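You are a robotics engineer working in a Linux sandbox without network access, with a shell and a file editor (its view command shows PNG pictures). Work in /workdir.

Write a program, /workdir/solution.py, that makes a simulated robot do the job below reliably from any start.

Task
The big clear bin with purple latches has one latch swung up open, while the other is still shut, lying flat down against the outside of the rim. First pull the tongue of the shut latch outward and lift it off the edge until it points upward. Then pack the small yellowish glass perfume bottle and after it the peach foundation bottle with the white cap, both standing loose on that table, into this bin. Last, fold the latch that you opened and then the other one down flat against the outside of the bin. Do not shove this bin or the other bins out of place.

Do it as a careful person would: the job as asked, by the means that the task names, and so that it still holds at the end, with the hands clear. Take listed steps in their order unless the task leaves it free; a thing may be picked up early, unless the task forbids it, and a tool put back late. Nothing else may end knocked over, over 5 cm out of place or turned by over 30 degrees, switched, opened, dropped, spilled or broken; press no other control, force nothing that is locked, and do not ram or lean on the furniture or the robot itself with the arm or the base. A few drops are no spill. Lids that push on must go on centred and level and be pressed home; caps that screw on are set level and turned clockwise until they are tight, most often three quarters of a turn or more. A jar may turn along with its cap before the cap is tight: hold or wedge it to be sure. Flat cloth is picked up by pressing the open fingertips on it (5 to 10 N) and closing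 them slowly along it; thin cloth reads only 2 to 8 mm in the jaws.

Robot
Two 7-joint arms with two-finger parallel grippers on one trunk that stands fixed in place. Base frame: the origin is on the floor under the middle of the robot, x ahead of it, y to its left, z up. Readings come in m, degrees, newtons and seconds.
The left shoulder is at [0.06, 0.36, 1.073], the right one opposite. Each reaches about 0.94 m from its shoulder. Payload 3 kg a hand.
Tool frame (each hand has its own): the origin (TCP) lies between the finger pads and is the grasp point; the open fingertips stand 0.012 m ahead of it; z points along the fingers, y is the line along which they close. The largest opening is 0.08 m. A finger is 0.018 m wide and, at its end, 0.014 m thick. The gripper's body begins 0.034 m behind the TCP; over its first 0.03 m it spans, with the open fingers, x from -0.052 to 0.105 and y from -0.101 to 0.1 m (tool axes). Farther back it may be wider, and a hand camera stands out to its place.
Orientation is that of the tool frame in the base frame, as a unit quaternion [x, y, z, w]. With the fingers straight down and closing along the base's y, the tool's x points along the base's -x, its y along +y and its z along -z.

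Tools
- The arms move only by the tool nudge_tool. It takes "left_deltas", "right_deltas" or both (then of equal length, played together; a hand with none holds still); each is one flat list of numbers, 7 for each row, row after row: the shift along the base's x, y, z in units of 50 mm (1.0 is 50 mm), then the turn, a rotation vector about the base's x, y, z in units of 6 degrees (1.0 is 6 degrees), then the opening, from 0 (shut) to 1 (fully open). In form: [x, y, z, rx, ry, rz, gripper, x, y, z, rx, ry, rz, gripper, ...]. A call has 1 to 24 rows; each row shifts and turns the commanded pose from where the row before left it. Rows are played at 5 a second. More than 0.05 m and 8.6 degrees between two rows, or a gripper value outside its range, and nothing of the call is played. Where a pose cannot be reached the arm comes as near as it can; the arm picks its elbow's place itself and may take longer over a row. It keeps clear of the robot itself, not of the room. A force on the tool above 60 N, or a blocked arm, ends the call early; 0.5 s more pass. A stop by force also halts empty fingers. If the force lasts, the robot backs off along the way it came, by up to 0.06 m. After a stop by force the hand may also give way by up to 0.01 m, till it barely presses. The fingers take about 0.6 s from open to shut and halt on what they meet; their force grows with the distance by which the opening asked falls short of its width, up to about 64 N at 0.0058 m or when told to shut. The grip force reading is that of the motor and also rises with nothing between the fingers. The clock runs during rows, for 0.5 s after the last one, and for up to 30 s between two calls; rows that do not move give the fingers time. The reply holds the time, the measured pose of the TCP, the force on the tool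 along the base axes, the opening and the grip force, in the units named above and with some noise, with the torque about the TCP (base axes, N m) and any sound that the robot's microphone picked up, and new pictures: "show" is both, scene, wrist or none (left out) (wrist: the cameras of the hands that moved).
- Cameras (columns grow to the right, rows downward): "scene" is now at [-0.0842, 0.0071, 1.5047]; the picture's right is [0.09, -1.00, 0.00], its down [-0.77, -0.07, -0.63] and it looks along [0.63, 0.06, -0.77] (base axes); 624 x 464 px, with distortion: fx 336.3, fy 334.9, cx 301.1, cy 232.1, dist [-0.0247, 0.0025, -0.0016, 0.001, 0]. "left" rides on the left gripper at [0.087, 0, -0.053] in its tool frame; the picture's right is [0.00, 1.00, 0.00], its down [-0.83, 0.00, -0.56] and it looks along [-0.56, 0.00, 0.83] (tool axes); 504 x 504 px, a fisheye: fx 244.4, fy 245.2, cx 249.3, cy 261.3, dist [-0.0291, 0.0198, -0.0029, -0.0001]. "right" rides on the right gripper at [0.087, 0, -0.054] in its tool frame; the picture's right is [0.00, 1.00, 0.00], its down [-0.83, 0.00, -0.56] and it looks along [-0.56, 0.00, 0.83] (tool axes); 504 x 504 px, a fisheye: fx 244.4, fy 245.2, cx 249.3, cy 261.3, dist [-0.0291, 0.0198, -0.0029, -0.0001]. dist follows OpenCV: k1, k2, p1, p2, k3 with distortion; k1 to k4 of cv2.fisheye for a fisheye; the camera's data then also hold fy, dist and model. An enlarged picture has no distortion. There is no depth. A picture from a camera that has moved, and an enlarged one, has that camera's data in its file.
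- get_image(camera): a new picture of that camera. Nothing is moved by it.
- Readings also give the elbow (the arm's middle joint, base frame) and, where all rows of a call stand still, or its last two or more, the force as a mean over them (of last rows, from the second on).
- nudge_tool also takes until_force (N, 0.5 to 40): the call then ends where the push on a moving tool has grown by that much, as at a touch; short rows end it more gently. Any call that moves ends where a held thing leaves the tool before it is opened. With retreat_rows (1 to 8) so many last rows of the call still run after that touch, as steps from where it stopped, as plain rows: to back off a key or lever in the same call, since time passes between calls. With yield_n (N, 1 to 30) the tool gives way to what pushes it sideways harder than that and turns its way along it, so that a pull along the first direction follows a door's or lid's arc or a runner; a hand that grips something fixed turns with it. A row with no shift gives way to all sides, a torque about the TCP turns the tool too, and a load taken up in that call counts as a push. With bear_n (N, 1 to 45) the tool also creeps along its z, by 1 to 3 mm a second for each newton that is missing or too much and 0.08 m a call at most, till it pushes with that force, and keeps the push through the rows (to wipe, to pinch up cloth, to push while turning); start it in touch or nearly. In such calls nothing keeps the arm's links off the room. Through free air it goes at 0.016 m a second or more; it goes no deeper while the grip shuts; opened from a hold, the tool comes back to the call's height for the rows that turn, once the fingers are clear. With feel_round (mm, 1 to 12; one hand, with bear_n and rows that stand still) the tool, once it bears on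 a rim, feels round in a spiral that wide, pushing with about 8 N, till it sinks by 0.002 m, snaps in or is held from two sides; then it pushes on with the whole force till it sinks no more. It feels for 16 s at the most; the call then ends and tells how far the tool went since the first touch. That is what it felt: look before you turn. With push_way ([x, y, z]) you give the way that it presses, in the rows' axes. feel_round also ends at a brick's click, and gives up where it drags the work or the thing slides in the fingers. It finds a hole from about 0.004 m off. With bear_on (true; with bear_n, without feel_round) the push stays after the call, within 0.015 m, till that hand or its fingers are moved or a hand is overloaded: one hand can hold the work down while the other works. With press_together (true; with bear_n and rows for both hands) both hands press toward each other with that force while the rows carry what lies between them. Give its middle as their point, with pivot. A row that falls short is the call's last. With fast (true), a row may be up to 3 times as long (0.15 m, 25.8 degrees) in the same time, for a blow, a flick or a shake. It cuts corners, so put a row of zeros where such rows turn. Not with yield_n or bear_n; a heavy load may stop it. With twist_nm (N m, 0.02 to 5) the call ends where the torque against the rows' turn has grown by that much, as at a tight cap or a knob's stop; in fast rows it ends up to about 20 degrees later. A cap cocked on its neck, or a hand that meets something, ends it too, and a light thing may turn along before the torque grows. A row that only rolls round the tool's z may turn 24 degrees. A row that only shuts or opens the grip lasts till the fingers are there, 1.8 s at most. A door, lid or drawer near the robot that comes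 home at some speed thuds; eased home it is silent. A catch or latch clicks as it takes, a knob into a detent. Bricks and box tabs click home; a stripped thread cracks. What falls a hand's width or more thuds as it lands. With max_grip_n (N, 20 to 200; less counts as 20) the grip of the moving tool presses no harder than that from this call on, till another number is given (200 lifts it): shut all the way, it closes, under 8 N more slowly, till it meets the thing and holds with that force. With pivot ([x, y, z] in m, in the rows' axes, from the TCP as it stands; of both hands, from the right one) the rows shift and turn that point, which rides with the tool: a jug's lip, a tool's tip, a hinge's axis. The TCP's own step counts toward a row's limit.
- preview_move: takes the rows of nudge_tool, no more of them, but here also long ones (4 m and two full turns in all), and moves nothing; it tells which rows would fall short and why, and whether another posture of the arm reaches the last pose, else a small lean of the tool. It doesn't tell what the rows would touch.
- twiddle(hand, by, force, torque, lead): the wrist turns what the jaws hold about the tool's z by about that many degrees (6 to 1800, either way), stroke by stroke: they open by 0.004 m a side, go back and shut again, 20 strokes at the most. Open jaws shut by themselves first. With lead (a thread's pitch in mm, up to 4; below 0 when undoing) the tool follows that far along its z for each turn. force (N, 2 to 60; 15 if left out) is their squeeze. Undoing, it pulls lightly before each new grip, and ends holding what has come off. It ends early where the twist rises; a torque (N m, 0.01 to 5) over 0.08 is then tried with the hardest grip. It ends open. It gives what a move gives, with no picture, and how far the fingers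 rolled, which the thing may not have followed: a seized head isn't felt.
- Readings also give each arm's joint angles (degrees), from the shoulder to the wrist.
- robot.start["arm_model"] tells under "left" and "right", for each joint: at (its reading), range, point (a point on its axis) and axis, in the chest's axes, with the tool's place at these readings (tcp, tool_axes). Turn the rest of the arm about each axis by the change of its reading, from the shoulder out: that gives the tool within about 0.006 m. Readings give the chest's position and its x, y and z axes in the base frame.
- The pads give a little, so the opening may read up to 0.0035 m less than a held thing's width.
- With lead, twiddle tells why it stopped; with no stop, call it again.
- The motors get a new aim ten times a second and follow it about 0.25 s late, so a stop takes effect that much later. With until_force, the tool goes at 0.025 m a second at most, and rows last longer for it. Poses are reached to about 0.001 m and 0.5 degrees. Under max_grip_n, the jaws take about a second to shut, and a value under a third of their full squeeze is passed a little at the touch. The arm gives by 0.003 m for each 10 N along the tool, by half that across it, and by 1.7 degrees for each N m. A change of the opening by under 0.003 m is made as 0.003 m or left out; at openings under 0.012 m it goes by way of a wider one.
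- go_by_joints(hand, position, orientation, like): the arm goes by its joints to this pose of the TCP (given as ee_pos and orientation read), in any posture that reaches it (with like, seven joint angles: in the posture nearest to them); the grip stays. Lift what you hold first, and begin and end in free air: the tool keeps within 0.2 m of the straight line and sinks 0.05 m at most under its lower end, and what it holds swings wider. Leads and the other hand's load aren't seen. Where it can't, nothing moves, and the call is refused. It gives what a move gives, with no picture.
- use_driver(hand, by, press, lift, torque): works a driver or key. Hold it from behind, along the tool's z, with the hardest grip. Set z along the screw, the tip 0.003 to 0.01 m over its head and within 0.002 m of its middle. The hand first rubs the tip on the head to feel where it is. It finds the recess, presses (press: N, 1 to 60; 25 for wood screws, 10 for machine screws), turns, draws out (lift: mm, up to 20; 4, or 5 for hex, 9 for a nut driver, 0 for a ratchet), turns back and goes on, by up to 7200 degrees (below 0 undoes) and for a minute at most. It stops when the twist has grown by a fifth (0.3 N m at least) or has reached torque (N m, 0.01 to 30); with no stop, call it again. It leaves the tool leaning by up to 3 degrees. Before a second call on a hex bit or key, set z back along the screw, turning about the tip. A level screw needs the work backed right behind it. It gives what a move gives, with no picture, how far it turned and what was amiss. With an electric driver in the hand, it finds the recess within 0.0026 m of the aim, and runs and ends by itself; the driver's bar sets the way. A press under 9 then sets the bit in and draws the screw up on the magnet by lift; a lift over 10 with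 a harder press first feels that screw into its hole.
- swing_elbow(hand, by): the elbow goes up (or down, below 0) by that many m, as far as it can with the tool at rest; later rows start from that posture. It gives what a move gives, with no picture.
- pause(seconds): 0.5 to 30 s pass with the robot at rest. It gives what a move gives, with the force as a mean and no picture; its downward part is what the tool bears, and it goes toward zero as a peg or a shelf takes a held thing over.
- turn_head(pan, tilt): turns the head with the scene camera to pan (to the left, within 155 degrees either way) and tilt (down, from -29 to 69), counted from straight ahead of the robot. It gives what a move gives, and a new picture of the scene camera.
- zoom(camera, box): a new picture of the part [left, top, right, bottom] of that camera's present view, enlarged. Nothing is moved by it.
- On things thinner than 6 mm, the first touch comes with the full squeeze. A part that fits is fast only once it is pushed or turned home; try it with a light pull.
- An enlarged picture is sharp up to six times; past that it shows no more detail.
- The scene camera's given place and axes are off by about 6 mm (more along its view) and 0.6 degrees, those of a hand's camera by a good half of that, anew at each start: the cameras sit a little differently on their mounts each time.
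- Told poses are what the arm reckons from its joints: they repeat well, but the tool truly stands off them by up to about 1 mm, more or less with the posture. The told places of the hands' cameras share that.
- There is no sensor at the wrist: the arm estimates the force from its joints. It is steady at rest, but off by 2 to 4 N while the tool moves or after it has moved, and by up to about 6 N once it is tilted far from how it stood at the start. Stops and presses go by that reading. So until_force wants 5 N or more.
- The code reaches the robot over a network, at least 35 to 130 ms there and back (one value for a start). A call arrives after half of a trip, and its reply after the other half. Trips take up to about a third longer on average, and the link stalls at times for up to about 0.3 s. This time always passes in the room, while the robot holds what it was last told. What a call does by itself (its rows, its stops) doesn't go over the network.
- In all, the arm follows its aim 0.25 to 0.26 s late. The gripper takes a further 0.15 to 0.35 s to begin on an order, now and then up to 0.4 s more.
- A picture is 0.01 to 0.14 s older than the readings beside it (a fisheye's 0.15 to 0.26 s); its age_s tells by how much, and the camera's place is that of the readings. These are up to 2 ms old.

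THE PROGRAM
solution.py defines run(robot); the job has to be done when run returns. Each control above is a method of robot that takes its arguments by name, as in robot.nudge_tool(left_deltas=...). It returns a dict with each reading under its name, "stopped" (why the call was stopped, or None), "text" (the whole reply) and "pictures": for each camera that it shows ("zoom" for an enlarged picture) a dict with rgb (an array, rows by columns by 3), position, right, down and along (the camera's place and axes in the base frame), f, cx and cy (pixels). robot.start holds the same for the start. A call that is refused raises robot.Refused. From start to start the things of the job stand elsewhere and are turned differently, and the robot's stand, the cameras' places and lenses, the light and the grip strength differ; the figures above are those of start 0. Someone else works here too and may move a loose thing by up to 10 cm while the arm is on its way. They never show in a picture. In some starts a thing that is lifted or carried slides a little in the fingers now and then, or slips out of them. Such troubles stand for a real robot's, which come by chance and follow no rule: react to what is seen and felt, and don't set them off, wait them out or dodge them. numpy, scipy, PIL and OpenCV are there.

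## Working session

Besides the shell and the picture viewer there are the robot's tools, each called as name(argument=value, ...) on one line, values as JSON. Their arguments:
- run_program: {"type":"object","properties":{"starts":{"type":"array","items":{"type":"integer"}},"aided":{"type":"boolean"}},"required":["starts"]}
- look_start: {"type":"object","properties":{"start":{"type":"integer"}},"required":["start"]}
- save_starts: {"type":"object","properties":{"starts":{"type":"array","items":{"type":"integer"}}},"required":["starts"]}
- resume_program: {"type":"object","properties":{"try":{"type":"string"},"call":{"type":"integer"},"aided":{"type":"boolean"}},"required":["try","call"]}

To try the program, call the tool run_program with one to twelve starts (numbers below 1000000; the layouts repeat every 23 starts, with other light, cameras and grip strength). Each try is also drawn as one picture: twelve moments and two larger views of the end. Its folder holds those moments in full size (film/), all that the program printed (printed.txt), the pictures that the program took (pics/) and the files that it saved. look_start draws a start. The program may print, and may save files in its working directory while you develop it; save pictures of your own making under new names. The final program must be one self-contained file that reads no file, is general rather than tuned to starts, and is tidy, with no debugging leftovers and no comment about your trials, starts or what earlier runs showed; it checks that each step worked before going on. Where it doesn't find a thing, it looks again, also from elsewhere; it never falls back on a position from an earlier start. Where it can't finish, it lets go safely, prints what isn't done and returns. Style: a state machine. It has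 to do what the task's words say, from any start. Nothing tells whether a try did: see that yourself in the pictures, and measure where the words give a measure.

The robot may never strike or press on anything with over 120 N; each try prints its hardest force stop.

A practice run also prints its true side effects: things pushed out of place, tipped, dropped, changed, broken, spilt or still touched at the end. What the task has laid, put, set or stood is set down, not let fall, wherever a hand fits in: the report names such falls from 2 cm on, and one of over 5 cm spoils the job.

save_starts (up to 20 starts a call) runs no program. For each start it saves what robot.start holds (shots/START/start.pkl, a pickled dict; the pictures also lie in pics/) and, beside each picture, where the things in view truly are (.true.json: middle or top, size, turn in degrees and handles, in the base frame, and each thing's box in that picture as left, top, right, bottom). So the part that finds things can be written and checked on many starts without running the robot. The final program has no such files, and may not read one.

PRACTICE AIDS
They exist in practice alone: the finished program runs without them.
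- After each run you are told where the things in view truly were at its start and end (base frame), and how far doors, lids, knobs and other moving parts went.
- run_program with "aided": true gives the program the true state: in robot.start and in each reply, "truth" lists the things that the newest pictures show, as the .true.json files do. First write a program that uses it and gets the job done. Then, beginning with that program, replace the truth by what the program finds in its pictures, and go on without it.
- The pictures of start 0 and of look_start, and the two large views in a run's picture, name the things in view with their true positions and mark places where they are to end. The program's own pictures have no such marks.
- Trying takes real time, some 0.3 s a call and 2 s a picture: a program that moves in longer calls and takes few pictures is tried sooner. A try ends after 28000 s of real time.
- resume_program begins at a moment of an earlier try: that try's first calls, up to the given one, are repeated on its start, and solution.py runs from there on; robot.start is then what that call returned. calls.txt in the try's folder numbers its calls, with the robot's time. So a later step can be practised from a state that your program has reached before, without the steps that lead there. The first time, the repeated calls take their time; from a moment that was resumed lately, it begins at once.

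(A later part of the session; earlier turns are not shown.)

```bash
cd /workdir && ls && wc -l src/*.py && cat src/a_base.py src/b_picture.py
```

```text
col.py
collect.py
crop.py
d_load.py
d_log.py
dbg.py
dev.py
e1.py
e10.py
e11.py
e12.py
e13.py
e14.py
e15.py
e2.py
e3.py
e4.py
e5.py
e6.py
e7.py
e8.py
e9.py
ed.py
ev.py
g.py
hz.py
lib.py
mont.py
only_latch.py
ortho.py
pics
pur.py
runs
shots
solution.py
src
src_v1
src_v2
start0
t13.py
t_bot.py
t_c2.py
t_c3.py
t_col.py
t_fit.py
t_fit2.py
t_kit.py
t_lat.py
t_lat2.py
t_ov.py
t_pair.py
t_plan.py
t_reach.py
t_ref.py
t_show.py
tr.py
tr2.py
v
   96 src/a_base.py
   90 src/b_picture.py
  163 src/c_latch.py
  250 src/d_table.py
   65 src/e_bin.py
  132 src/g_arm.py
  181 src/h_plan.py
  505 src/j_job.py
 1482 total
"""Open the bin's shut latch, pack two bottles into the bin, fold both latches down."""
from collections import Counter
from dataclasses import dataclass, replace
from enum import Enum, auto
from itertools import islice, product

import cv2
import numpy as np
from scipy.optimize import least_squares
from scipy.spatial.distance import cdist
from scipy.spatial.transform import Rotation

UP = np.array([0.0, 0.0, 1.0])
MM = 0.001

# The bin and its latches.
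HINGE_SPAN = 0.376       # from one hinge to the other
HINGE_HEIGHT = 0.177     # over the table
RIM_HEIGHT = 0.180
RIM_WIDTH = 0.014        # from the hinge to the rim's inner edge
BIN_HALF = np.array([0.1285, 0.185])
LATCH_HALF_WIDTH = 0.045
TONGUE_LENGTH = 0.0223
TONGUE_RADIUS = 0.00185
BARREL_RADIUS = 0.00285
CARTON_HALF = np.array([0.0675, 0.026])
CLUTTER_HEIGHT = 0.13    # of the other bins with what is in them
CLUTTER_FLARE = 0.025    # how far their rims stand out over their feet

# The hand.
MAX_OPENING = 0.08
BOTTLE_OPENING = 0.06    # around a bottle
FINGERTIP = 0.012        # ahead of the TCP


class Trouble(Exception):
    """A step did not work out."""


# ---------------------------------------------------------------- geometry

def unit(v):
    v = np.asarray(v, float)
    return v / np.linalg.norm(v, axis=-1, keepdims=True)


def turn(axis, degrees):
    return Rotation.from_rotvec(unit(axis) * degrees, degrees=True).as_matrix()


def level(v):
    return np.asarray(v, float) * [1, 1, 0]


def heading(degrees):
    angle = np.radians(degrees)
    return np.stack([np.cos(angle), np.sin(angle), 0 * angle], -1)


def bearing(v):
    return float(np.degrees(np.arctan2(v[1], v[0])))


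def hand_down(ahead, lean=0.0):
    """Tool axes with the fingers down and the camera looking toward `ahead`; `lean` points them that way."""
    x = -unit(level(ahead))
    y = np.cross(-UP, x)
    return turn(y, -lean) @ np.column_stack([x, y, -UP])


def swung(pose, about, axis, degrees):
    """The pose, turned about an axis through a point."""
    spin = turn(axis, degrees)
    return about + spin @ (pose[0] - about), spin @ pose[1]


def raised(pose, height):
    """The pose, moved up to a height if it is under it."""
    place, axes = pose
    return place + max(height - place[2], 0) * UP, axes


def lifted(pose, by):
    return pose[0] + by * UP, pose[1]


def spin_between(first, last):
    """The rotation vector, in degrees, from one pose to another."""
    return Rotation.from_matrix(last[1] @ first[1].T).as_rotvec(degrees=True)


def poses_between(first, last, count):
    spin = spin_between(first, last)
    return [(first[0] + share * (last[0] - first[0]),
             Rotation.from_rotvec(share * spin, degrees=True).as_matrix() @ first[1])
            for share in np.linspace(0, 1, count)]


# ---------------------------------------------------------------- pictures

class Picture:
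    """A picture with its camera. `mount` (shift, rotation vector) corrects the camera's told pose."""

    def __init__(self, data, mount=np.zeros(6)):
        self.rgb = data['rgb'].astype(np.float32)
        self.focal = np.array([data['f'], data.get('fy', data['f'])])
        self.centre = np.array([data['cx'], data['cy']])
        self.dist = np.asarray(data.get('dist', np.zeros(5)), float)
        self.fisheye = data.get('model') == 'fisheye'
        self.told_eye = np.asarray(data['position'], float)
        self.told_axes = unit([data['right'], data['down'], data['along']]).T
        self.eye, self.axes = self.pose(mount)

    def pose(self, mount):
        return (self.told_eye + self.told_axes @ mount[:3],
                self.told_axes @ Rotation.from_rotvec(mount[3:]).as_matrix())

    def project(self, points):
        """Pixels of points (..., 3); far outside the picture for those the lens cannot see."""
        x, y, z = np.moveaxis((np.asarray(points) - self.eye) @ self.axes, -1, 0)
        r = np.hypot(x, y) + 1e-12
        angle, k = np.arctan2(r, z), self.dist
        if self.fisheye:
            bent = angle * np.polyval([k[3], k[2], k[1], k[0], 1], angle ** 2)
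        else:
            slope = np.tan(np.minimum(angle, 1.2))
            bent = slope * np.polyval([k[4], k[1], k[0], 1], slope ** 2)
        pixels = np.stack([x, y], -1) * (bent / r)[..., None] * self.focal + self.centre
        return np.where((angle < 1.1)[..., None], pixels, -1000.0)

    def local_rays(self, pixels):
        """Directions of pixels (n, 2) in the camera's own axes."""
        matrix = np.array([[self.focal[0], 0, self.centre[0]], [0, self.focal[1], self.centre[1]], [0, 0, 1]])
        pixels = np.asarray(pixels, float).reshape(-1, 1, 2)
        if self.fisheye:
            flat = cv2.fisheye.undistortPoints(pixels, matrix, self.dist[:4])
        else:
            flat = cv2.undistortPoints(pixels, matrix, self.dist)
        return unit(np.column_stack([flat.reshape(-1, 2), np.ones(len(flat))]))

    def rays(self, pixels):
        return self.local_rays(pixels) @ self.axes.T

    def sample(self, layer, points, outside=0.0):
        """Values of a layer of this picture where the points (..., 3) appear."""
        x, y = np.moveaxis(self.project(points), -1, 0)
        seen = (x >= 0) & (y >= 0) & (x < layer.shape[1] - 1) & (y < layer.shape[0] - 1)
        x, y = np.where(seen, x, 0), np.where(seen, y, 0)
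        i, j = y.astype(int), x.astype(int)
        fy, fx = y - i, x - j
        value = ((layer[i, j] * (1 - fx) + layer[i, j + 1] * fx) * (1 - fy)
                 + (layer[i + 1, j] * (1 - fx) + layer[i + 1, j + 1] * fx) * fy)
        return np.where(seen, value, outside)

    def unobstructed(self):
        """A layer that is 1 where neither the lens's rim nor the gripper is in the picture."""
        offsets = (np.dstack(np.indices(self.rgb.shape[:2])[::-1]) - self.centre) / self.focal
        if not self.fisheye:
            return np.ones(offsets.shape[:2])
        between_fingers = np.abs(offsets[..., 0]) < 0.24
        return 1.0 * (np.linalg.norm(offsets, axis=2) < 0.95) * (offsets[..., 1] < 0.27 + 0.3 * between_fingers)

    def cast(self):
        """The typical red, green and blue of the picture, as shares of its green."""
        pixels = self.rgb[::4, ::4].reshape(-1, 3) + 6
        pixels = pixels[pixels.max(1) >= min(36, pixels.max())]
        return np.median(pixels / pixels[:, 1:2], axis=0)

    def tints(self, restore_highlights=False):
        """Layers of log(red / green), log(blue / green) and log(green)."""
        levels = cv2.GaussianBlur(self.rgb, (0, 0), 0.7) + 6
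        if restore_highlights:
            levels = (-np.log1p(-(levels / 280) ** 2.2)) ** (1 / 2.2)
        red, green, blue = cv2.split(np.log(levels))
        return np.dstack([red - green, blue - green, green])


def blobs(mask, least_area):
    """The connected parts of a mask, each as a mask of its own."""
    count, labels, stats, _ = cv2.connectedComponentsWithStats(mask.astype(np.uint8))
    return [labels == i for i in range(1, count) if stats[i, cv2.CC_STAT_AREA] >= least_area]


def centroid(mask):
    return np.array([columns.mean(), rows.mean()])
```

```bash
cd /workdir && cat src/h_plan.py src/g_arm.py
```

```text
# ---------------------------------------------------------------- planning the bottles' moves

SWINGS = sorted(range(-105, 106, 15), key=abs)
APPROACH = 0.05          # the hand comes down onto a bottle, and with one, from so far over it
SLIDE = 0.035            # how far a bottle may slide down in the fingers


@dataclass(frozen=True)
class Grip:
    """How a bottle sits in a hand, as it is when the bottle rests on something."""
    arm: Arm
    kind: Kind
    along: float         # from the bottle's base to the TCP
    lean: float
    points: int          # where the cap points: 0 up, 1 the way the camera looks, -1 back

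    def pose(self, spot, way):
        height = self.kind.radius + 0.002 if self.points else self.along
        return spot + height * UP, hand_down(way, self.lean)

    def bottle(self, spot, way):
        if not self.points:
            return Bottle(self.kind, spot, UP)
        return Bottle(self.kind, spot + self.kind.radius * UP - self.along * self.points * way, self.points * way)

    def spine(self, pose):
        """Points along the bottle's axis when the hand is at a pose."""
        spot, way = np.zeros(3), heading(0)
        (place, axes), bottle = self.pose(spot, way), self.bottle(spot, way)
        heights = np.linspace(self.kind.radius, self.kind.height - self.kind.radius, 5)
        return pose[0] + (bottle.base + np.outer(heights, bottle.axis) - place) @ axes @ pose[1].T


@dataclass
class Move:
    """Take a bottle with the hand at one pose and set it down at another."""
    grip: Grip
    grasp: tuple
    target: tuple
    result: Bottle


class Planner:
    """Works out how a loose bottle gets into the bin, one move at a time.

    A bottle goes in upright. So a lying one is stood up on the table first, after turning it if need be;
    and one that the packing hand cannot take is first set where it can.
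    """

    def __init__(self, arms, big_bin, table, bin_spots, others, blocked):
        self.arms, self.bin, self.table, self.blocked = arms, big_bin, table, blocked
        self.others = np.vstack([np.empty((0, 3)), *map(bottle_obstacles, others)])
        self.bin_spots = [spot for spot in bin_spots if self.gap_to_others(spot[None])[0] > 0.028]
        self.known = np.vstack([big_bin.obstacles(), self.others])
        guessed = table.obstacles()
        self.guessed = guessed[~big_bin.covers(guessed, 0.03)]
        self.stowings, self.waysides = {}, {}

    def gap_to_others(self, spots):
        return cdist(spots[:, :2], self.others[:, :2]).min(1, initial=1.0)

    def all_grasps(self, arm, bottle):
        """Grips, each with the pose that takes it and how awkward that is. The jaws straighten a twist."""
        kind = bottle.kind
        if bottle.standing:
            for along, twist, lean, swing in product(kind.grips, (0, -12, 12), (0, 12, 24), SWINGS):
                grip, way = Grip(arm, kind, along, lean, 0), arm.toward(bottle.base, swing)
                pose = grip.pose(bottle.base, way)
                awkward = 600 * (along - kind.grips[0]) + 0.6 * abs(twist) + 0.4 * lean + 0.03 * abs(swing)
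                yield grip, swung(pose, pose[0], way, twist), awkward
            return
        for twist, points, lean, along in product((0, -25, 25), (1, -1), (-45, -20, 0, 20),
                                                  (kind.grips[0], kind.height / 2, 0.025)):
            grip, way = Grip(arm, kind, along, lean, points), turn(UP, twist) @ (points * bottle.axis)
            spot = bottle.base + along * bottle.axis - kind.radius * UP
            under_palm = kind.height - along if lean * points < 0 else along
            if abs(lean) * under_palm > 1.2 or (lean == -45 and way @ arm.toward(spot) > 0.3):
                continue
            pose = grip.pose(spot, way)
            if lean == -45 and points == 1:
                yield replace(grip, lean=45, points=0), pose, 0.3 * abs(twist)
            else:
                yield grip, pose, 40 + 0.3 * abs(twist) + 0.1 * abs(lean) + 100 * abs(along - kind.height / 2)

    def room(self, arm, pose):
        """The hand's gaps to what is known and to what is guessed; None if it cannot come down to the pose."""
        if not arm.reaches(pose, lifted(pose, APPROACH)):
            return None
        known = clearance(pose, self.known)
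        return (known, clearance(pose, self.guessed)) if known > 0.005 else None

    def is_roomy(self, arm, pose):
        return min(self.room(arm, pose) or [0]) > 0.005

    def was_blocked(self, pose):
        return any(np.linalg.norm(level(pose[0] - stop[0])) < 0.02 and pose[0][2] < stop[0][2] + 0.002
                   and np.linalg.norm(spin_between(stop, pose)) < 20 for stop in self.blocked)

    def grasps(self, bottle):
        """Grips with their poses, the best first: those with room to spare, and those that may meet a bin."""
        options = []
        for arm in self.arms:
            for grip, pose, awkward in self.all_grasps(arm, bottle):
                gaps = self.room(arm, pose)
                if gaps and not self.was_blocked(pose):
                    merit = min(gaps[0], 0.015) + 2 * min(gaps[1], 0.01) + min(arm.spare_reach(pose), 0.1) / 20
                    options.append((awkward * MM - merit, gaps[1] > 0, (grip, pose)))
        options.sort(key=lambda option: option[0])
        return [[grasp for _, clear, grasp in options if clear == wanted] for wanted in (True, False)]

    def set_downs(self, grip, spot):
        """Poses that rest the bottle on a spot, each with the bottle as it then is; the roomiest first."""
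        options = []
        for swing in SWINGS:
            way = grip.arm.toward(spot, swing)
            pose = grip.pose(spot, way)
            gap = min(self.room(grip.arm, pose) or [0])
            if gap > 0.005:
                options.append((0.03 * MM * abs(swing) - min(gap, 0.02), (pose, grip.bottle(spot, way))))
        return [option for _, option in sorted(options, key=lambda option: option[0])]

    def into_bin(self, grip):
        if grip not in self.stowings:
            firm = not grip.points and grip.along == grip.kind.grips[0] and grip.lean < 30
            options = (self.set_downs(grip, spot) for spot in self.bin_spots if firm)
            self.stowings[grip] = next(filter(None, options), [])[:3]
        return self.stowings[grip]

    def free_spots(self):
        """Places on the bare table, and how much room they have."""
        room = self.table.room()[::2, ::2].ravel()
        spots = self.table.cells[::2, ::2].reshape(-1, 3)
        room = np.minimum(room, self.gap_to_others(spots))
        free = (room > 0.055) & ~self.bin.covers(spots, 0.05)
        return spots[free], room[free]

    def is_further(self, bottle):
        """Whether a standing bottle can go straight into the bin, or a lying one be stood up."""
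        return any((self.into_bin(grip) if bottle.standing else not grip.points) and self.is_roomy(arm, pose)
                   and arm.spare_reach(lifted(pose, APPROACH)) > arm.REACH_MARGIN + 0.005
                   for arm in self.arms for grip, pose, awkward in self.all_grasps(arm, bottle)
                   if awkward < (13 if bottle.standing else 1))

    def onto_table(self, grip):
        """Set-downs on the table that bring the bottle further."""
        if grip not in self.waysides:
            spots, room = self.free_spots()
            packer = min(self.arms, key=lambda arm: np.linalg.norm(self.bin.centre - arm.shoulder))
            taker = grip.arm if grip.points else packer
            spare = [taker.spare_reach((spot + 0.15 * UP, hand_down(taker.toward(spot)))) for spot in spots]
            spots = spots[np.argsort(-2 * np.minimum(spare, 0.035) - np.minimum(room, 0.14))]
            options = (option for spot in spots[:60] for option in self.set_downs(grip, spot)[:15 if grip.points else 1]
                       if self.is_further(option[1]))
            self.waysides[grip] = list(islice(options, 3))
        return self.waysides[grip]

    def moves(self, bottle, pack=True):
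        """Moves that bring a bottle further, the best first. Without `pack` it stays on the table."""
        for grasps in self.grasps(bottle):
            for destinations in (self.into_bin, self.onto_table)[0 if pack else 1:]:
                for grip, grasp in grasps:
                    for target, result in destinations(grip):
                        yield Move(grip, grasp, target, result)

    def carry(self, grip, start, target):
        """Poses that carry a held bottle to just over its target, no higher than need be."""
        points = np.vstack([self.known, self.guessed])

        def is_clear(pose):
            spine = np.vstack([grip.spine(pose), grip.spine(lifted(pose, -SLIDE))])
            return (spine[:, 2].min() > self.bin.centre[2] + grip.kind.radius and clearance(pose, points) > 0.008
                    and cdist(spine, points).min() > grip.kind.radius + 0.008)

        above = lifted(target, APPROACH)
        for height in self.bin.centre[2] + np.arange(0.1, 0.35, 0.02):
            way = grip.arm.route(above, height, start)
            if all(is_clear(pose) for ends in zip(way, way[1:-1]) for pose in poses_between(*ends, 20)):
                break
        return way


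# ---------------------------------------------------------------- moving an arm

class Arm:
    """One arm. A pose is a pair: the TCP's place and the tool's axes as the columns of a matrix."""

    ROWS_PER_CALL = 24
    REACH_MARGIN = 0.018

    def __init__(self, robot, side):
        self.robot, self.side = robot, side
        self.mount = None
        self.read(robot.start)
        self.aim = self.pose
        self.opening = min(self.width, MAX_OPENING)
        self.camera = (robot.start['pictures'][side]['position'] - self.pose[0]) @ self.pose[1]

        model = robot.start['arm_model'][side]
        joints, finger_axis = np.array(model['point']), np.array(model['tool_axes'][2])
        self.shoulder = robot.start['chest position'] + joints[0] @ np.array(robot.start['chest axes'])
        self.length = np.linalg.norm(joints[3] - joints[0]) + np.linalg.norm(joints[5] - joints[3])
        wrist_to_tcp = np.array(model['tcp']) - joints[5]
        self.wrist_back = wrist_to_tcp @ finger_axis
        self.wrist_aside = np.linalg.norm(np.cross(wrist_to_tcp, finger_axis))
        self.rest = self.shoulder + [0.24, 0.26 * np.sign(self.shoulder[1]), 0.15], hand_down([1, 0, 0])

    def read(self, reply):
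        self.reply = reply
        self.pose = (np.array(reply[f'{self.side}_ee_pos'], float),
                     Rotation.from_quat(reply[f'{self.side}_orientation']).as_matrix())
        self.width = reply[f'{self.side}_width']

    def toward(self, point, swing=0.0):
        """The level direction from the shoulder to a point, turned by some degrees."""
        return heading(bearing(point - self.shoulder) + swing)

    def spare_reach(self, pose):
        """How far the arm is from being stretched at a pose."""
        place, axes = pose
        flange = (place - self.wrist_back * axes[:, 2] - self.shoulder) @ axes
        return self.length - np.hypot(flange[2], np.hypot(*flange[:2]) - self.wrist_aside)

    def reaches(self, *poses):
        return all(self.spare_reach(pose) >= self.REACH_MARGIN for pose in poses)

    def leaned(self, pose, about, most=40):
        """The pose, swung about a point toward the shoulder as far as it takes to reach it."""
        axis = np.cross(pose[1][:, 2], about - self.shoulder)
        poses = [swung(pose, about, axis, degrees) for degrees in range(0, most + 1, 5)]
        return next((pose for pose in poses if self.spare_reach(pose) > 0.025), poses[-1])

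    def drawn_in(self, pose):
        """The pose, shifted toward the shoulder as far as it takes to reach it."""
        place, axes = pose
        for _ in range(4):
            place = place - max(self.REACH_MARGIN + 0.001 - self.spare_reach((place, axes)), 0) * self.toward(place)
        return place, axes

    def view_of(self, target, distance, slope, swing):
        """A pose whose camera sees a target along a line `slope` degrees off the vertical."""
        ahead = self.toward(target, swing)
        axes = hand_down(ahead, max(slope - 28, 0))
        eye = target + distance * (np.cos(np.radians(slope)) * UP - np.sin(np.radians(slope)) * ahead)
        return self.drawn_in((eye - axes @ self.camera, axes))

    def swing_of(self, pose):
        """How far a pose turns the hand from looking away from the shoulder, within what the wrist allows."""
        place, axes = pose
        return (bearing(-axes[:, 0]) - bearing(place - self.shoulder) + 115) % 360 - 115

    def route(self, pose, height, start=None):
        """Poses that lead up to a height, across, and down to a pose, without winding up the wrist."""
        ends = raised(start or self.aim, height), raised(pose, height)
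        first, last = (self.drawn_in(self.leaned(end, end[0], 20)) for end in ends)
        swings = self.swing_of(first), self.swing_of(last)
        if np.ptp(swings) < 100:
            return [first, last, pose]
        midway = (first[0] + last[0]) / 2
        return [first, self.drawn_in((midway, hand_down(self.toward(midway, np.mean(swings))))), last, pose]

    def rows(self, poses, step, swing):
        rows = []
        for before, after in zip([self.aim, *poses], poses):
            shift, spin = after[0] - before[0], spin_between(before, after)
            count = int(np.ceil(max(np.linalg.norm(shift) / step, np.linalg.norm(spin) / swing, 1e-6)))
            rows += [[*shift / count / 0.05, *spin / count / 6, self.opening / MAX_OPENING]] * count
        return rows

    def deltas(self, rows):
        return {f'{self.side}_deltas': [float(value) for row in rows for value in row]}

    def can_follow(self, poses):
        if not self.reaches(*poses):
            return False
        try:
            reply = self.robot.preview_move(**self.deltas(self.rows(poses, 0.25, 60)))
        except self.robot.Refused:
            return False
        return 'fall short' not in reply['text']

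    def follow(self, poses, step=0.04, swing=8.0, settle=0, **options):
        """Go through the poses. False if the move was stopped or fell short."""
        rows = self.rows(poses, step, swing) + [[0] * 6 + [self.opening / MAX_OPENING]] * settle
        for first in range(0, len(rows), self.ROWS_PER_CALL):
            self.read(self.robot.nudge_tool(**self.deltas(rows[first:first + self.ROWS_PER_CALL]), **options))
            if self.reply['stopped'] or 'out of reach' in self.reply['text']:
                self.aim = self.pose
                return False
        self.aim = poses[-1]
        return True

    def go(self, *poses, **options):
        """Go through poses where nothing should stop the hand."""
        if not self.follow(poses, **options):
            raise Trouble(f'the {self.side} hand did not get through: {self.reply["stopped"] or "out of reach"}')

    def arrive(self, *poses, **options):
        """Go through poses in free air, and count further moves from where the hand is measured to be."""
        self.go(*poses, settle=2, **options)
        self.aim = self.pose

    def shifted(self, by):
        return self.aim[0] + by, self.aim[1]

    def jaws(self, opening, **options):
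        self.opening = float(np.clip(opening, 0, MAX_OPENING))
        self.follow([self.aim], settle=2, **options)

    def look(self):
        data = self.robot.get_image(camera=self.side)['pictures'][self.side]
        return Picture(data) if self.mount is None else Picture(data, self.mount)
```

```bash
cd /workdir && cat src/j_job.py
```

```text
# ---------------------------------------------------------------- the job

class State(Enum):
    FIND_BIN = auto()
    PULL_TONGUE = auto()
    LIFT_TONGUE = auto()
    FIND_CARTONS = auto()
    SURVEY_TABLE = auto()
    PICK = auto()
    SET_ASIDE = auto()
    STOW = auto()
    CHECK_PACKED = auto()
    FOLD_LATCH = auto()
    DONE = auto()
    GIVEN_UP = auto()


AFTER_TROUBLE = {
    State.FIND_BIN: State.FIND_BIN,
    State.PULL_TONGUE: State.FIND_BIN,
    State.LIFT_TONGUE: State.FIND_BIN,
    State.FIND_CARTONS: State.FIND_BIN,
    State.SURVEY_TABLE: State.SURVEY_TABLE,
    State.PICK: State.SURVEY_TABLE,
    State.SET_ASIDE: State.SURVEY_TABLE,
    State.STOW: State.FIND_BIN,
    State.CHECK_PACKED: State.SURVEY_TABLE,
    State.FOLD_LATCH: State.FIND_BIN,
}
MOST_TROUBLES = {State.PICK: 8, State.SET_ASIDE: 5, State.STOW: 5}   # else 3
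MOST_STATES = 120

# Views of a latch: dip and swing.
CALIBRATION_VIEWS = (90, 40), (85, 10), (60, -10), (55, 30), (30, 20), (30, -25)
QUICK_VIEWS = (90, 40), (75, 20), (65, -5)

# A latch's angles.
SHUT_ANGLE = 5
CAUGHT_ANGLE = 12
OPEN_ANGLE = 168

# Where the end of the outer finger's pad goes: mm outward and upward from the hinge.
# To hook the tongue, each with the hand's dip:
HOOK_IN = (14, -41, 55), (-13, -41, 55), (-13, -38.5, 66)
# To lift it, each under the angle that it brings the tongue to:
SWEEP_UP = {-90: (-10, -41), 15: (-9.5, -35), 30: (-2.5, -33), 57: (4, -27), 90: (8, -17), 120: (7, -8),
            144: (8, 8), 165: (5, 14), 180: (0, 17)}
SWEEP_DIP = 55
# To fold it:
SWEEP_DOWN = (-24, 10), (-2, 10), (6, 6), (12, 2), (14, -5), (12.5, -10), (11, -15), (10, -26)
FOLD_OPENING = 0.034

# Heights of the empty hand over the table.
TRAVEL_HEIGHT = 0.30
HOVER_HEIGHT = 0.24

SURE = 0.33              # least score at which a bottle counts as seen


class Job:
    def __init__(self, robot):
        self.robot = robot
        self.arms = [Arm(robot, side) for side in ('left', 'right')]
        self.bin = None
        self.table = None
        self.bin_spots = []
        self.loose = {}          # bottles by kind
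        self.packed = {}
        self.blocked = []        # poses at which a hand met something on its way to a bottle
        self.move = None         # of the bottle in the hand
        self.last_held = {}      # by kind: where a bottle left the fingers
        self.opened = False
        self.folded = 0
        self.troubles = Counter()

    # ------------------------------------------------------------ the state machine

    def run(self):
        state = State.FIND_BIN
        for _ in range(MOST_STATES):
            if state in (State.DONE, State.GIVEN_UP):
                break
            try:
                state = getattr(self, state.name.lower())()
            except (Trouble, self.robot.Refused) as trouble:
                print(f'{state.name}: {trouble}')
                self.troubles[state] += 1
                self.make_safe()
                state = AFTER_TROUBLE[state] if self.troubles[state] < MOST_TROUBLES.get(state, 3) else State.GIVEN_UP
        self.withdraw()
        print('Done.' if state is State.DONE else 'Not done: ' + '; '.join(self.left_to_do()) + '.')

    def left_to_do(self):
        return (([] if self.opened else ['open the shut latch'])
                + [f'pack the {kind.name}' for kind in self.to_pack()]
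                + ['fold the latch that was shut', 'fold the other latch'][self.folded:])

    def to_pack(self):
        return [kind for kind in (PERFUME, FOUNDATION) if kind not in self.packed]

    def next_step(self):
        if not self.opened:
            return State.PULL_TONGUE if self.bin.latch(0).angle < CAUGHT_ANGLE else State.LIFT_TONGUE
        if self.to_pack():
            return State.FIND_CARTONS
        return State.FOLD_LATCH if self.folded < 2 else State.DONE

    def make_safe(self):
        """Set a bottle that is still held down on the nearest free place of the table."""
        if self.move is None:
            return
        grip = self.move.grip
        arm, planner = grip.arm, self.planner(grip.kind)
        spots = sorted(planner.free_spots()[0], key=lambda spot: np.linalg.norm(spot - arm.aim[0]))
        targets = (target for spot in spots for target, _ in planner.set_downs(grip, spot))
        target = next(targets, self.move.grasp)
        try:
            self.carry(planner.carry(grip, arm.aim, target))
            self.set_down(target)
        except (Trouble, self.robot.Refused) as trouble:
            print(f'setting the bottle down: {trouble}')
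        if self.move:
            arm.follow([arm.shifted(-0.35 * UP)], step=0.005, until_force=6)
            self.let_go()

    def withdraw(self):
        self.make_safe()
        for arm in self.arms:
            try:
                self.park(arm)
            except (Trouble, self.robot.Refused) as trouble:
                print(f'withdrawing: {trouble}')

    # ------------------------------------------------------------ getting about and looking

    def over_table(self, height):
        return self.bin.centre[2] + height

    def travel_height(self):
        return self.over_table(TRAVEL_HEIGHT) if self.bin else min(arm.rest[0][2] for arm in self.arms) - 0.15

    def park(self, arm):
        if np.linalg.norm(arm.aim[0] - arm.rest[0]) > 0.05:
            arm.go(*arm.route(arm.rest, self.travel_height()))

    def use(self, arm):
        """Get the other arm out of this one's way."""
        for other in self.arms:
            if other is not arm:
                self.park(other)
        return arm

    def best_arm(self, pose):
        return self.use(max(self.arms, key=lambda arm: arm.spare_reach(pose)))

    def pictures_from(self, arm, poses):
        """Pictures from those of the poses that the arm gets to."""
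        pictures = []
        for pose in poses:
            way = [pose] if pictures else arm.route(pose, self.travel_height())
            if arm.can_follow(way):
                arm.go(way[0], step=0.03)
                arm.opening = MAX_OPENING
                arm.arrive(*way)
                pictures.append(arm.look())
        return pictures

    def look_at(self, arm, target, distance, slope, swings):
        pictures = self.pictures_from(arm, [arm.view_of(target, distance, slope, swing) for swing in swings])
        if len(pictures) < 2:
            raise Trouble(f'the {arm.side} hand gets no view of {np.round(target, 2)}')
        return [self.table.view(picture) for picture in pictures]

    def measure(self, arm, latch):
        """Look at a latch closely. A hand's first look also calibrates its camera."""
        calibrate = arm.mount is None
        views = CALIBRATION_VIEWS if calibrate else QUICK_VIEWS
        pictures = self.pictures_from(arm, [arm.leaned(latch.view(*view), latch.hinge) for view in views])
        mount = np.zeros(6) if calibrate else arm.mount
        latch, arm.mount = measure_latch(pictures, latch, 0.008 if self.bin else 0.2, mount, calibrate)
        return latch

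    def remeasure(self, arm, index):
        self.bin.latches[index] = self.measure(arm, self.bin.latch(index))
        return self.bin.latch(index)

    def planner(self, kind):
        others = [bottle for bottle in (*self.loose.values(), *self.packed.values()) if bottle.kind is not kind]
        return Planner(self.arms, self.bin, self.table, self.bin_spots, others, self.blocked)

    # ------------------------------------------------------------ finding things

    def spot_latches(self):
        """Rough places of the two latches, from the pictures at the start or else from new ones."""
        first_time = self.bin is None and not self.troubles[State.FIND_BIN]
        pair = first_time and find_latch_pair([Picture(data) for data in self.robot.start['pictures'].values()])
        if pair:
            return pair
        for arm in self.arms:
            self.park(arm)
        pictures = [arm.look() for arm in self.arms]
        for pan in (0, -30, 30, -60, 60):
            pictures.append(Picture(self.robot.turn_head(pan=pan, tilt=45)['pictures']['scene']))
            pair = pan > 0 and find_latch_pair(pictures)
            if pair:
                return pair
        raise Trouble('no bin with two purple latches is in view')

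    def find_bin(self):
        pair = sorted(self.spot_latches(), key=lambda point: -point[1])
        latches = []
        for point, opposite in (pair, pair[::-1]):
            if self.bin:
                point = level(point) + self.over_table(HINGE_HEIGHT) * UP
            guess = Latch(point, unit(level(point - opposite)), 0.0)
            latches.append(self.measure(self.best_arm(guess.view(45, 0)), guess))
        latches = min(([first, second] for first in latches[0].readings() for second in latches[1].readings()),
                      key=lambda both: abs(both[0].hinge[2] - both[1].hinge[2]) > 0.008)
        apart = latches[1].hinge - latches[0].hinge
        if abs(np.linalg.norm(apart) - HINGE_SPAN) > 0.012 or abs(apart[2]) > 0.008:
            raise Trouble('the purple things are not the latches of the big bin')
        if self.bin is None:
            latches.sort(key=lambda latch: latch.angle)
        else:
            latches.sort(key=lambda latch: -latch.out @ self.bin.latches[0].out)
        self.bin = Bin(latches)
        self.table = TableMap(self.bin.centre - 0.42 * self.bin.axes[:, 1])
        return self.next_step()

    def find_cartons(self):
        """Look for level places in the bin. Those seen before still count if a bottle now hides them."""
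        latch = self.bin.latch(0)
        over = self.bin.centre + (RIM_HEIGHT + 0.1) * UP
        arm = self.best_arm((over, hand_down(latch.ahead)))
        for shifts in ((-0.06, 0.06), (-0.1, 0, 0.1)):
            poses = [arm.drawn_in((over + shift * latch.out, hand_down(latch.ahead))) for shift in shifts]
            pictures = self.pictures_from(arm, poses)
            spots = find_cartons(pictures, self.bin.centre, self.bin.axes) if len(pictures) > 1 else []
            if len(spots) >= len(self.bin_spots):
                self.bin_spots = spots
            if len(self.bin_spots) > 2:
                break
        if not self.bin_spots:
            raise Trouble('no level place for the bottles is seen in the bin')
        return State.SURVEY_TABLE

    def survey_table(self):
        """Find the loose bottles and the bare table: beside the shut latch first, then all round the bin."""
        self.loose = {}
        latch = self.bin.latch(0)
        everywhere = grid(self.table.around, 0.9, 0.005).reshape(-1, 3)
        everywhere = everywhere[cdist(everywhere, [arm.shoulder for arm in self.arms]).min(1) < 1.0]
        for out, ahead in ((0.27, 0), (0.1, -0.15), (0.5, -0.15), (0.75, 0), (-0.19, -0.3), (-0.55, 0)):
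            target = latch.at(out, -HINGE_HEIGHT) + ahead * latch.ahead
            try:
                arm = self.best_arm((target + 0.2 * latch.out, hand_down(latch.ahead)))
                views = self.look_at(arm, target, 0.55, 36, (-30, 0, 30))
            except Trouble:
                continue
            for view in views:
                self.table.add(view)
            on_table = (self.table.at(self.table.room(), everywhere) > -0.08) & ~self.bin.covers(everywhere, -0.015)
            for kind in self.to_pack():
                if kind not in self.loose and on_table.any():
                    bottle, sure = find_bottle(views, kind, everywhere[on_table])
                    if sure > SURE:
                        self.loose[kind] = bottle
            if len(self.loose) == len(self.to_pack()):
                break
        kind = self.to_pack()[0]
        if kind in self.loose:
            return State.PICK
        if not self.is_in_bin(kind):
            if kind not in self.last_held or not self.bin.covers(self.last_held[kind].base, 0.02):
                raise Trouble(f'the {kind.name} is nowhere in view')
            print(f'The {kind.name} left the fingers over the bin and is not on the table, but is not seen clearly.')
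            self.packed[kind] = self.last_held[kind]
        return self.next_step()

    def is_in_bin(self, kind):
        """Look into the bin for a bottle, and note it as packed if it is there."""
        near = np.mean([self.bin.centre, *self.bin_spots], axis=0)
        arm = self.best_arm((near, hand_down(self.bin.axes[:, 0])))
        places = grid(self.bin.centre, 0.23, 0.005).reshape(-1, 3)
        places = places[self.bin.covers(places, -0.02)]
        heights = self.bin_spots[0][2] - self.bin.centre[2], 0.005, 0.035, 0.075
        for distance, slope in ((0.3, 32), (0.33, 15)):
            views = self.look_at(arm, level(near) + self.over_table(0.08) * UP, distance, slope, (-35, 0, 35))
            bottle, sure = max((find_bottle(views, kind, places + height * UP, on_table=False) for height in heights),
                               key=lambda found: found[1])
            if sure > SURE:
                self.packed[kind] = bottle
                return True
        return False

    # ------------------------------------------------------------ the latches

    def opening_arm(self):
        return self.best_arm(self.bin.latch(0).view(45, 0))

    def come_down_to(self, arm, pose, opening=MAX_OPENING):
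        """Bring the hand down beside a latch, feeling for anything in the way."""
        above = raised(pose, self.over_table(HOVER_HEIGHT))
        arm.opening = opening
        arm.arrive(*arm.route(above, above[0][2]))
        arm.arrive(pose, step=0.005, until_force=12)

    def pull_tongue(self):
        """Lever the tongue out of its catch, the way a bottle opener works.

        The back of the outer pad hooks the tongue's end, and the hand tilts till its palm bears on the hinge.
        So the catch's force stays within the hand, and the bin is not dragged along when the hand rolls outward.
        """
        arm = self.opening_arm()
        latch = self.remeasure(arm, 0)
        for tilt in (12, 13, 14):
            outside, behind, hooked = (latch.finger_at(*step) for step in HOOK_IN)
            clamped = swung(hooked, latch.tongue(TONGUE_LENGTH), np.cross(hooked[1][:, 2], latch.ahead), tilt)
            pulled, eased = (swung(pose, latch.hinge, np.cross(latch.out, UP), 20) for pose in (clamped, hooked))
            self.come_down_to(arm, outside)
            try:
                arm.go(behind, hooked, step=0.004, swing=3, settle=1)
                arm.go(clamped, swing=1, settle=2)
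                arm.go(pulled, eased, swing=2)
            finally:
                arm.follow([latch.finger_at(-6, *HOOK_IN[0][1:]), outside], step=0.004, swing=3)
            latch = self.remeasure(arm, 0)
            if latch.angle >= CAUGHT_ANGLE:
                return State.LIFT_TONGUE
        raise Trouble('the tongue does not come out of its catch')

    def lift_tongue(self):
        """Swing the loose tongue up with one finger."""
        arm = self.opening_arm()
        latch = self.bin.latch(0)
        for _ in range(3):
            first = max(angle for angle in SWEEP_UP if angle < latch.angle - 20)
            path = [latch.finger_at(*point, SWEEP_DIP) for angle, point in SWEEP_UP.items() if angle >= first]
            self.come_down_to(arm, (path[0][0] + 0.035 * latch.out, path[0][1]))
            arm.go(*path, step=0.004, settle=1)
            arm.go(arm.shifted(0.03 * latch.out), step=0.01)
            latch = self.remeasure(arm, 0)
            if latch.angle > OPEN_ANGLE:
                self.opened = True
                return self.next_step()
        raise Trouble(f'the latch only opened to {latch.angle:.0f} degrees')

    def fold_latch(self):
        index = self.folded
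        latch = self.bin.latch(index)
        arm = self.best_arm((latch.hinge, latch.hand(90)))
        latch = self.remeasure(arm, index)
        for attempt in range(3):
            if latch.angle < SHUT_ANGLE:
                break
            self.fold_down(arm, latch, grip=45 if attempt == 0 else 64)
            latch = self.remeasure(arm, index)
        if latch.angle >= SHUT_ANGLE:
            raise Trouble(f'the latch still stands off by {latch.angle:.0f} degrees')
        self.folded += 1
        return self.next_step()

    def fold_down(self, arm, latch, grip):
        """Push the tongue out and down with one finger, then squeeze it home against the wall."""
        for along in (0, 0.015, 0.03):
            at = replace(latch, hinge=latch.hinge - along * latch.ahead)
            above = at.finger_at(SWEEP_DOWN[0][0], 45, 90, FOLD_OPENING)
            path = [at.finger_at(*point, 90, FOLD_OPENING) for point in SWEEP_DOWN]
            if arm.reaches(above, *path, raised(path[-1], above[0][2])):
                break
        arm.opening = FOLD_OPENING
        arm.arrive(*arm.route(above, above[0][2]))
        arm.arrive(path[0], step=0.012)
        arm.go(*path[1:], step=0.004, settle=1)
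        for opening in (0.027, 0.021, 0):
            arm.jaws(opening, max_grip_n=grip)
        arm.jaws(FOLD_OPENING)
        arm.go(raised(arm.aim, above[0][2]), step=0.02)

    # ------------------------------------------------------------ the bottles

    def pick(self):
        """Take the next bottle; or the other one, to set it aside, if it may be what is in the way."""
        kind = self.to_pack()[0]
        bottle = self.look_closely(kind)
        move = self.choose_move(bottle, pack=True)
        for other in list(self.loose.values()):
            if move is None and other.kind is not kind and np.linalg.norm(other.middle - bottle.middle) < 0.15:
                bottle = self.look_closely(other.kind)
                move = self.choose_move(bottle, pack=False)
        if move is None:
            raise Trouble(f'no hand has a way to take the {kind.name}')

        arm = self.use(move.grip.arm)
        arm.opening = BOTTLE_OPENING
        *way, above = self.way_to(move)
        arm.go(*way)
        self.feel_down_to(arm, above, step=0.025)
        self.confirm_place(arm, bottle)
        self.feel_down_to(arm, move.grasp, step=0.005)
        arm.jaws(0, max_grip_n=35)
        self.move = move
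        self.carry([arm.shifted(0.02 * UP)], step=0.008)
        return State.STOW if self.bin.covers(move.result.middle) else State.SET_ASIDE

    def look_closely(self, kind):
        near = level(self.loose[kind].middle) + self.over_table(0) * UP
        arm = self.best_arm((near + 0.2 * self.bin.latch(0).out, hand_down(self.bin.axes[:, 0])))
        for distance, slope, swings in ((0.31, 38, (-35, 0, 35)), (0.34, 25, (50, 15, -15, -50))):
            views = self.look_at(arm, near + 0.04 * UP, distance, slope, swings)
            for view in views:
                self.table.add(view)
            bottle, sure = find_bottle(views, kind, grid(near, 0.15, 0.005).reshape(-1, 3))
            if sure > SURE:
                self.loose[kind] = bottle
                return bottle
        raise Trouble(f'the {kind.name} is not where it was seen')

    def way_to(self, move):
        return move.grip.arm.route(lifted(move.grasp, APPROACH), self.over_table(HOVER_HEIGHT + 0.02))

    def choose_move(self, bottle, pack):
        """The best move that the robot says it can make, or None."""
        planner = self.planner(bottle.kind)
        for move in islice(planner.moves(bottle, pack), 90):
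            arm, way = self.use(move.grip.arm), [*self.way_to(move), move.grasp]
            if arm.can_follow(way):
                if arm.can_follow([*way, *planner.carry(move.grip, move.grasp, move.target), move.target]):
                    return move
        return None

    def feel_down_to(self, arm, pose, step):
        if not arm.follow([pose], step=step, settle=2, until_force=9):
            self.blocked.append(arm.pose)
            raise Trouble(f'the {arm.side} hand met something on its way down')

    def confirm_place(self, arm, bottle):
        view = self.table.view(arm.look())
        near = grid(level(bottle.middle) + self.over_table(0) * UP, 0.045, 0.003).reshape(-1, 3)
        seen, sure = find_bottle([view], bottle.kind, near, standing=[bottle.standing])
        if sure < 0.15 or np.linalg.norm(np.cross(seen.middle - bottle.middle, bottle.axis)) > 0.01:
            raise Trouble(f'the {bottle.kind.name} has moved')

    def check_held(self):
        """Tell by the jaws whether the bottle is still in them, once they have had the time to close."""
        grip = self.move.grip
        arm, kind = grip.arm, grip.kind
        self.last_held[kind] = Bottle(kind, level(arm.pose[0]) + self.move.result.base[2] * UP, UP)
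        if 'left the tool' in (arm.reply['stopped'] or ''):
            arm.jaws(0)
        if abs(arm.width - 2 * kind.radius) > 0.012:
            self.let_go()
            raise Trouble(f'the {kind.name} is not in the fingers')

    def carry(self, poses, step=0.025):
        arm = self.move.grip.arm
        self.check_held()
        arrived = arm.follow(poses, step=step, swing=6, settle=2)
        arm.aim, reason = arm.pose, arm.reply['stopped'] or 'out of reach'
        self.check_held()
        if not arrived:
            raise Trouble(f'the carry was stopped: {reason}')

    def set_down(self, pose):
        """Lower the held bottle till it rests, which takes two touches at one height, and let go of it."""
        arm, last = self.move.grip.arm, np.inf
        for _ in range(5):
            touched = not arm.follow([lifted(pose, -0.02)], step=0.003, until_force=5)
            self.check_held()
            if not touched:
                raise Trouble('there is nothing under the bottle')
            if last - arm.pose[0][2] < 0.002:
                break
            last = arm.pose[0][2]
        self.let_go()

    def let_go(self):
        arm, self.move = self.move.grip.arm, None
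        arm.jaws(arm.width + 0.008)
        arm.jaws(BOTTLE_OPENING)
        arm.follow([arm.drawn_in(arm.shifted(0.04 * UP))], step=0.015)

    def deliver(self):
        move = self.move
        self.carry(self.planner(move.grip.kind).carry(move.grip, move.grip.arm.aim, move.target))
        self.set_down(move.target)
        return move.result

    def set_aside(self):
        bottle = self.deliver()
        self.loose[bottle.kind] = bottle
        return State.PICK

    def stow(self):
        del self.loose[self.deliver().kind]
        return State.CHECK_PACKED

    def check_packed(self):
        return self.next_step() if self.is_in_bin(self.to_pack()[0]) else State.SURVEY_TABLE


def run(robot):
    Job(robot).run()
```

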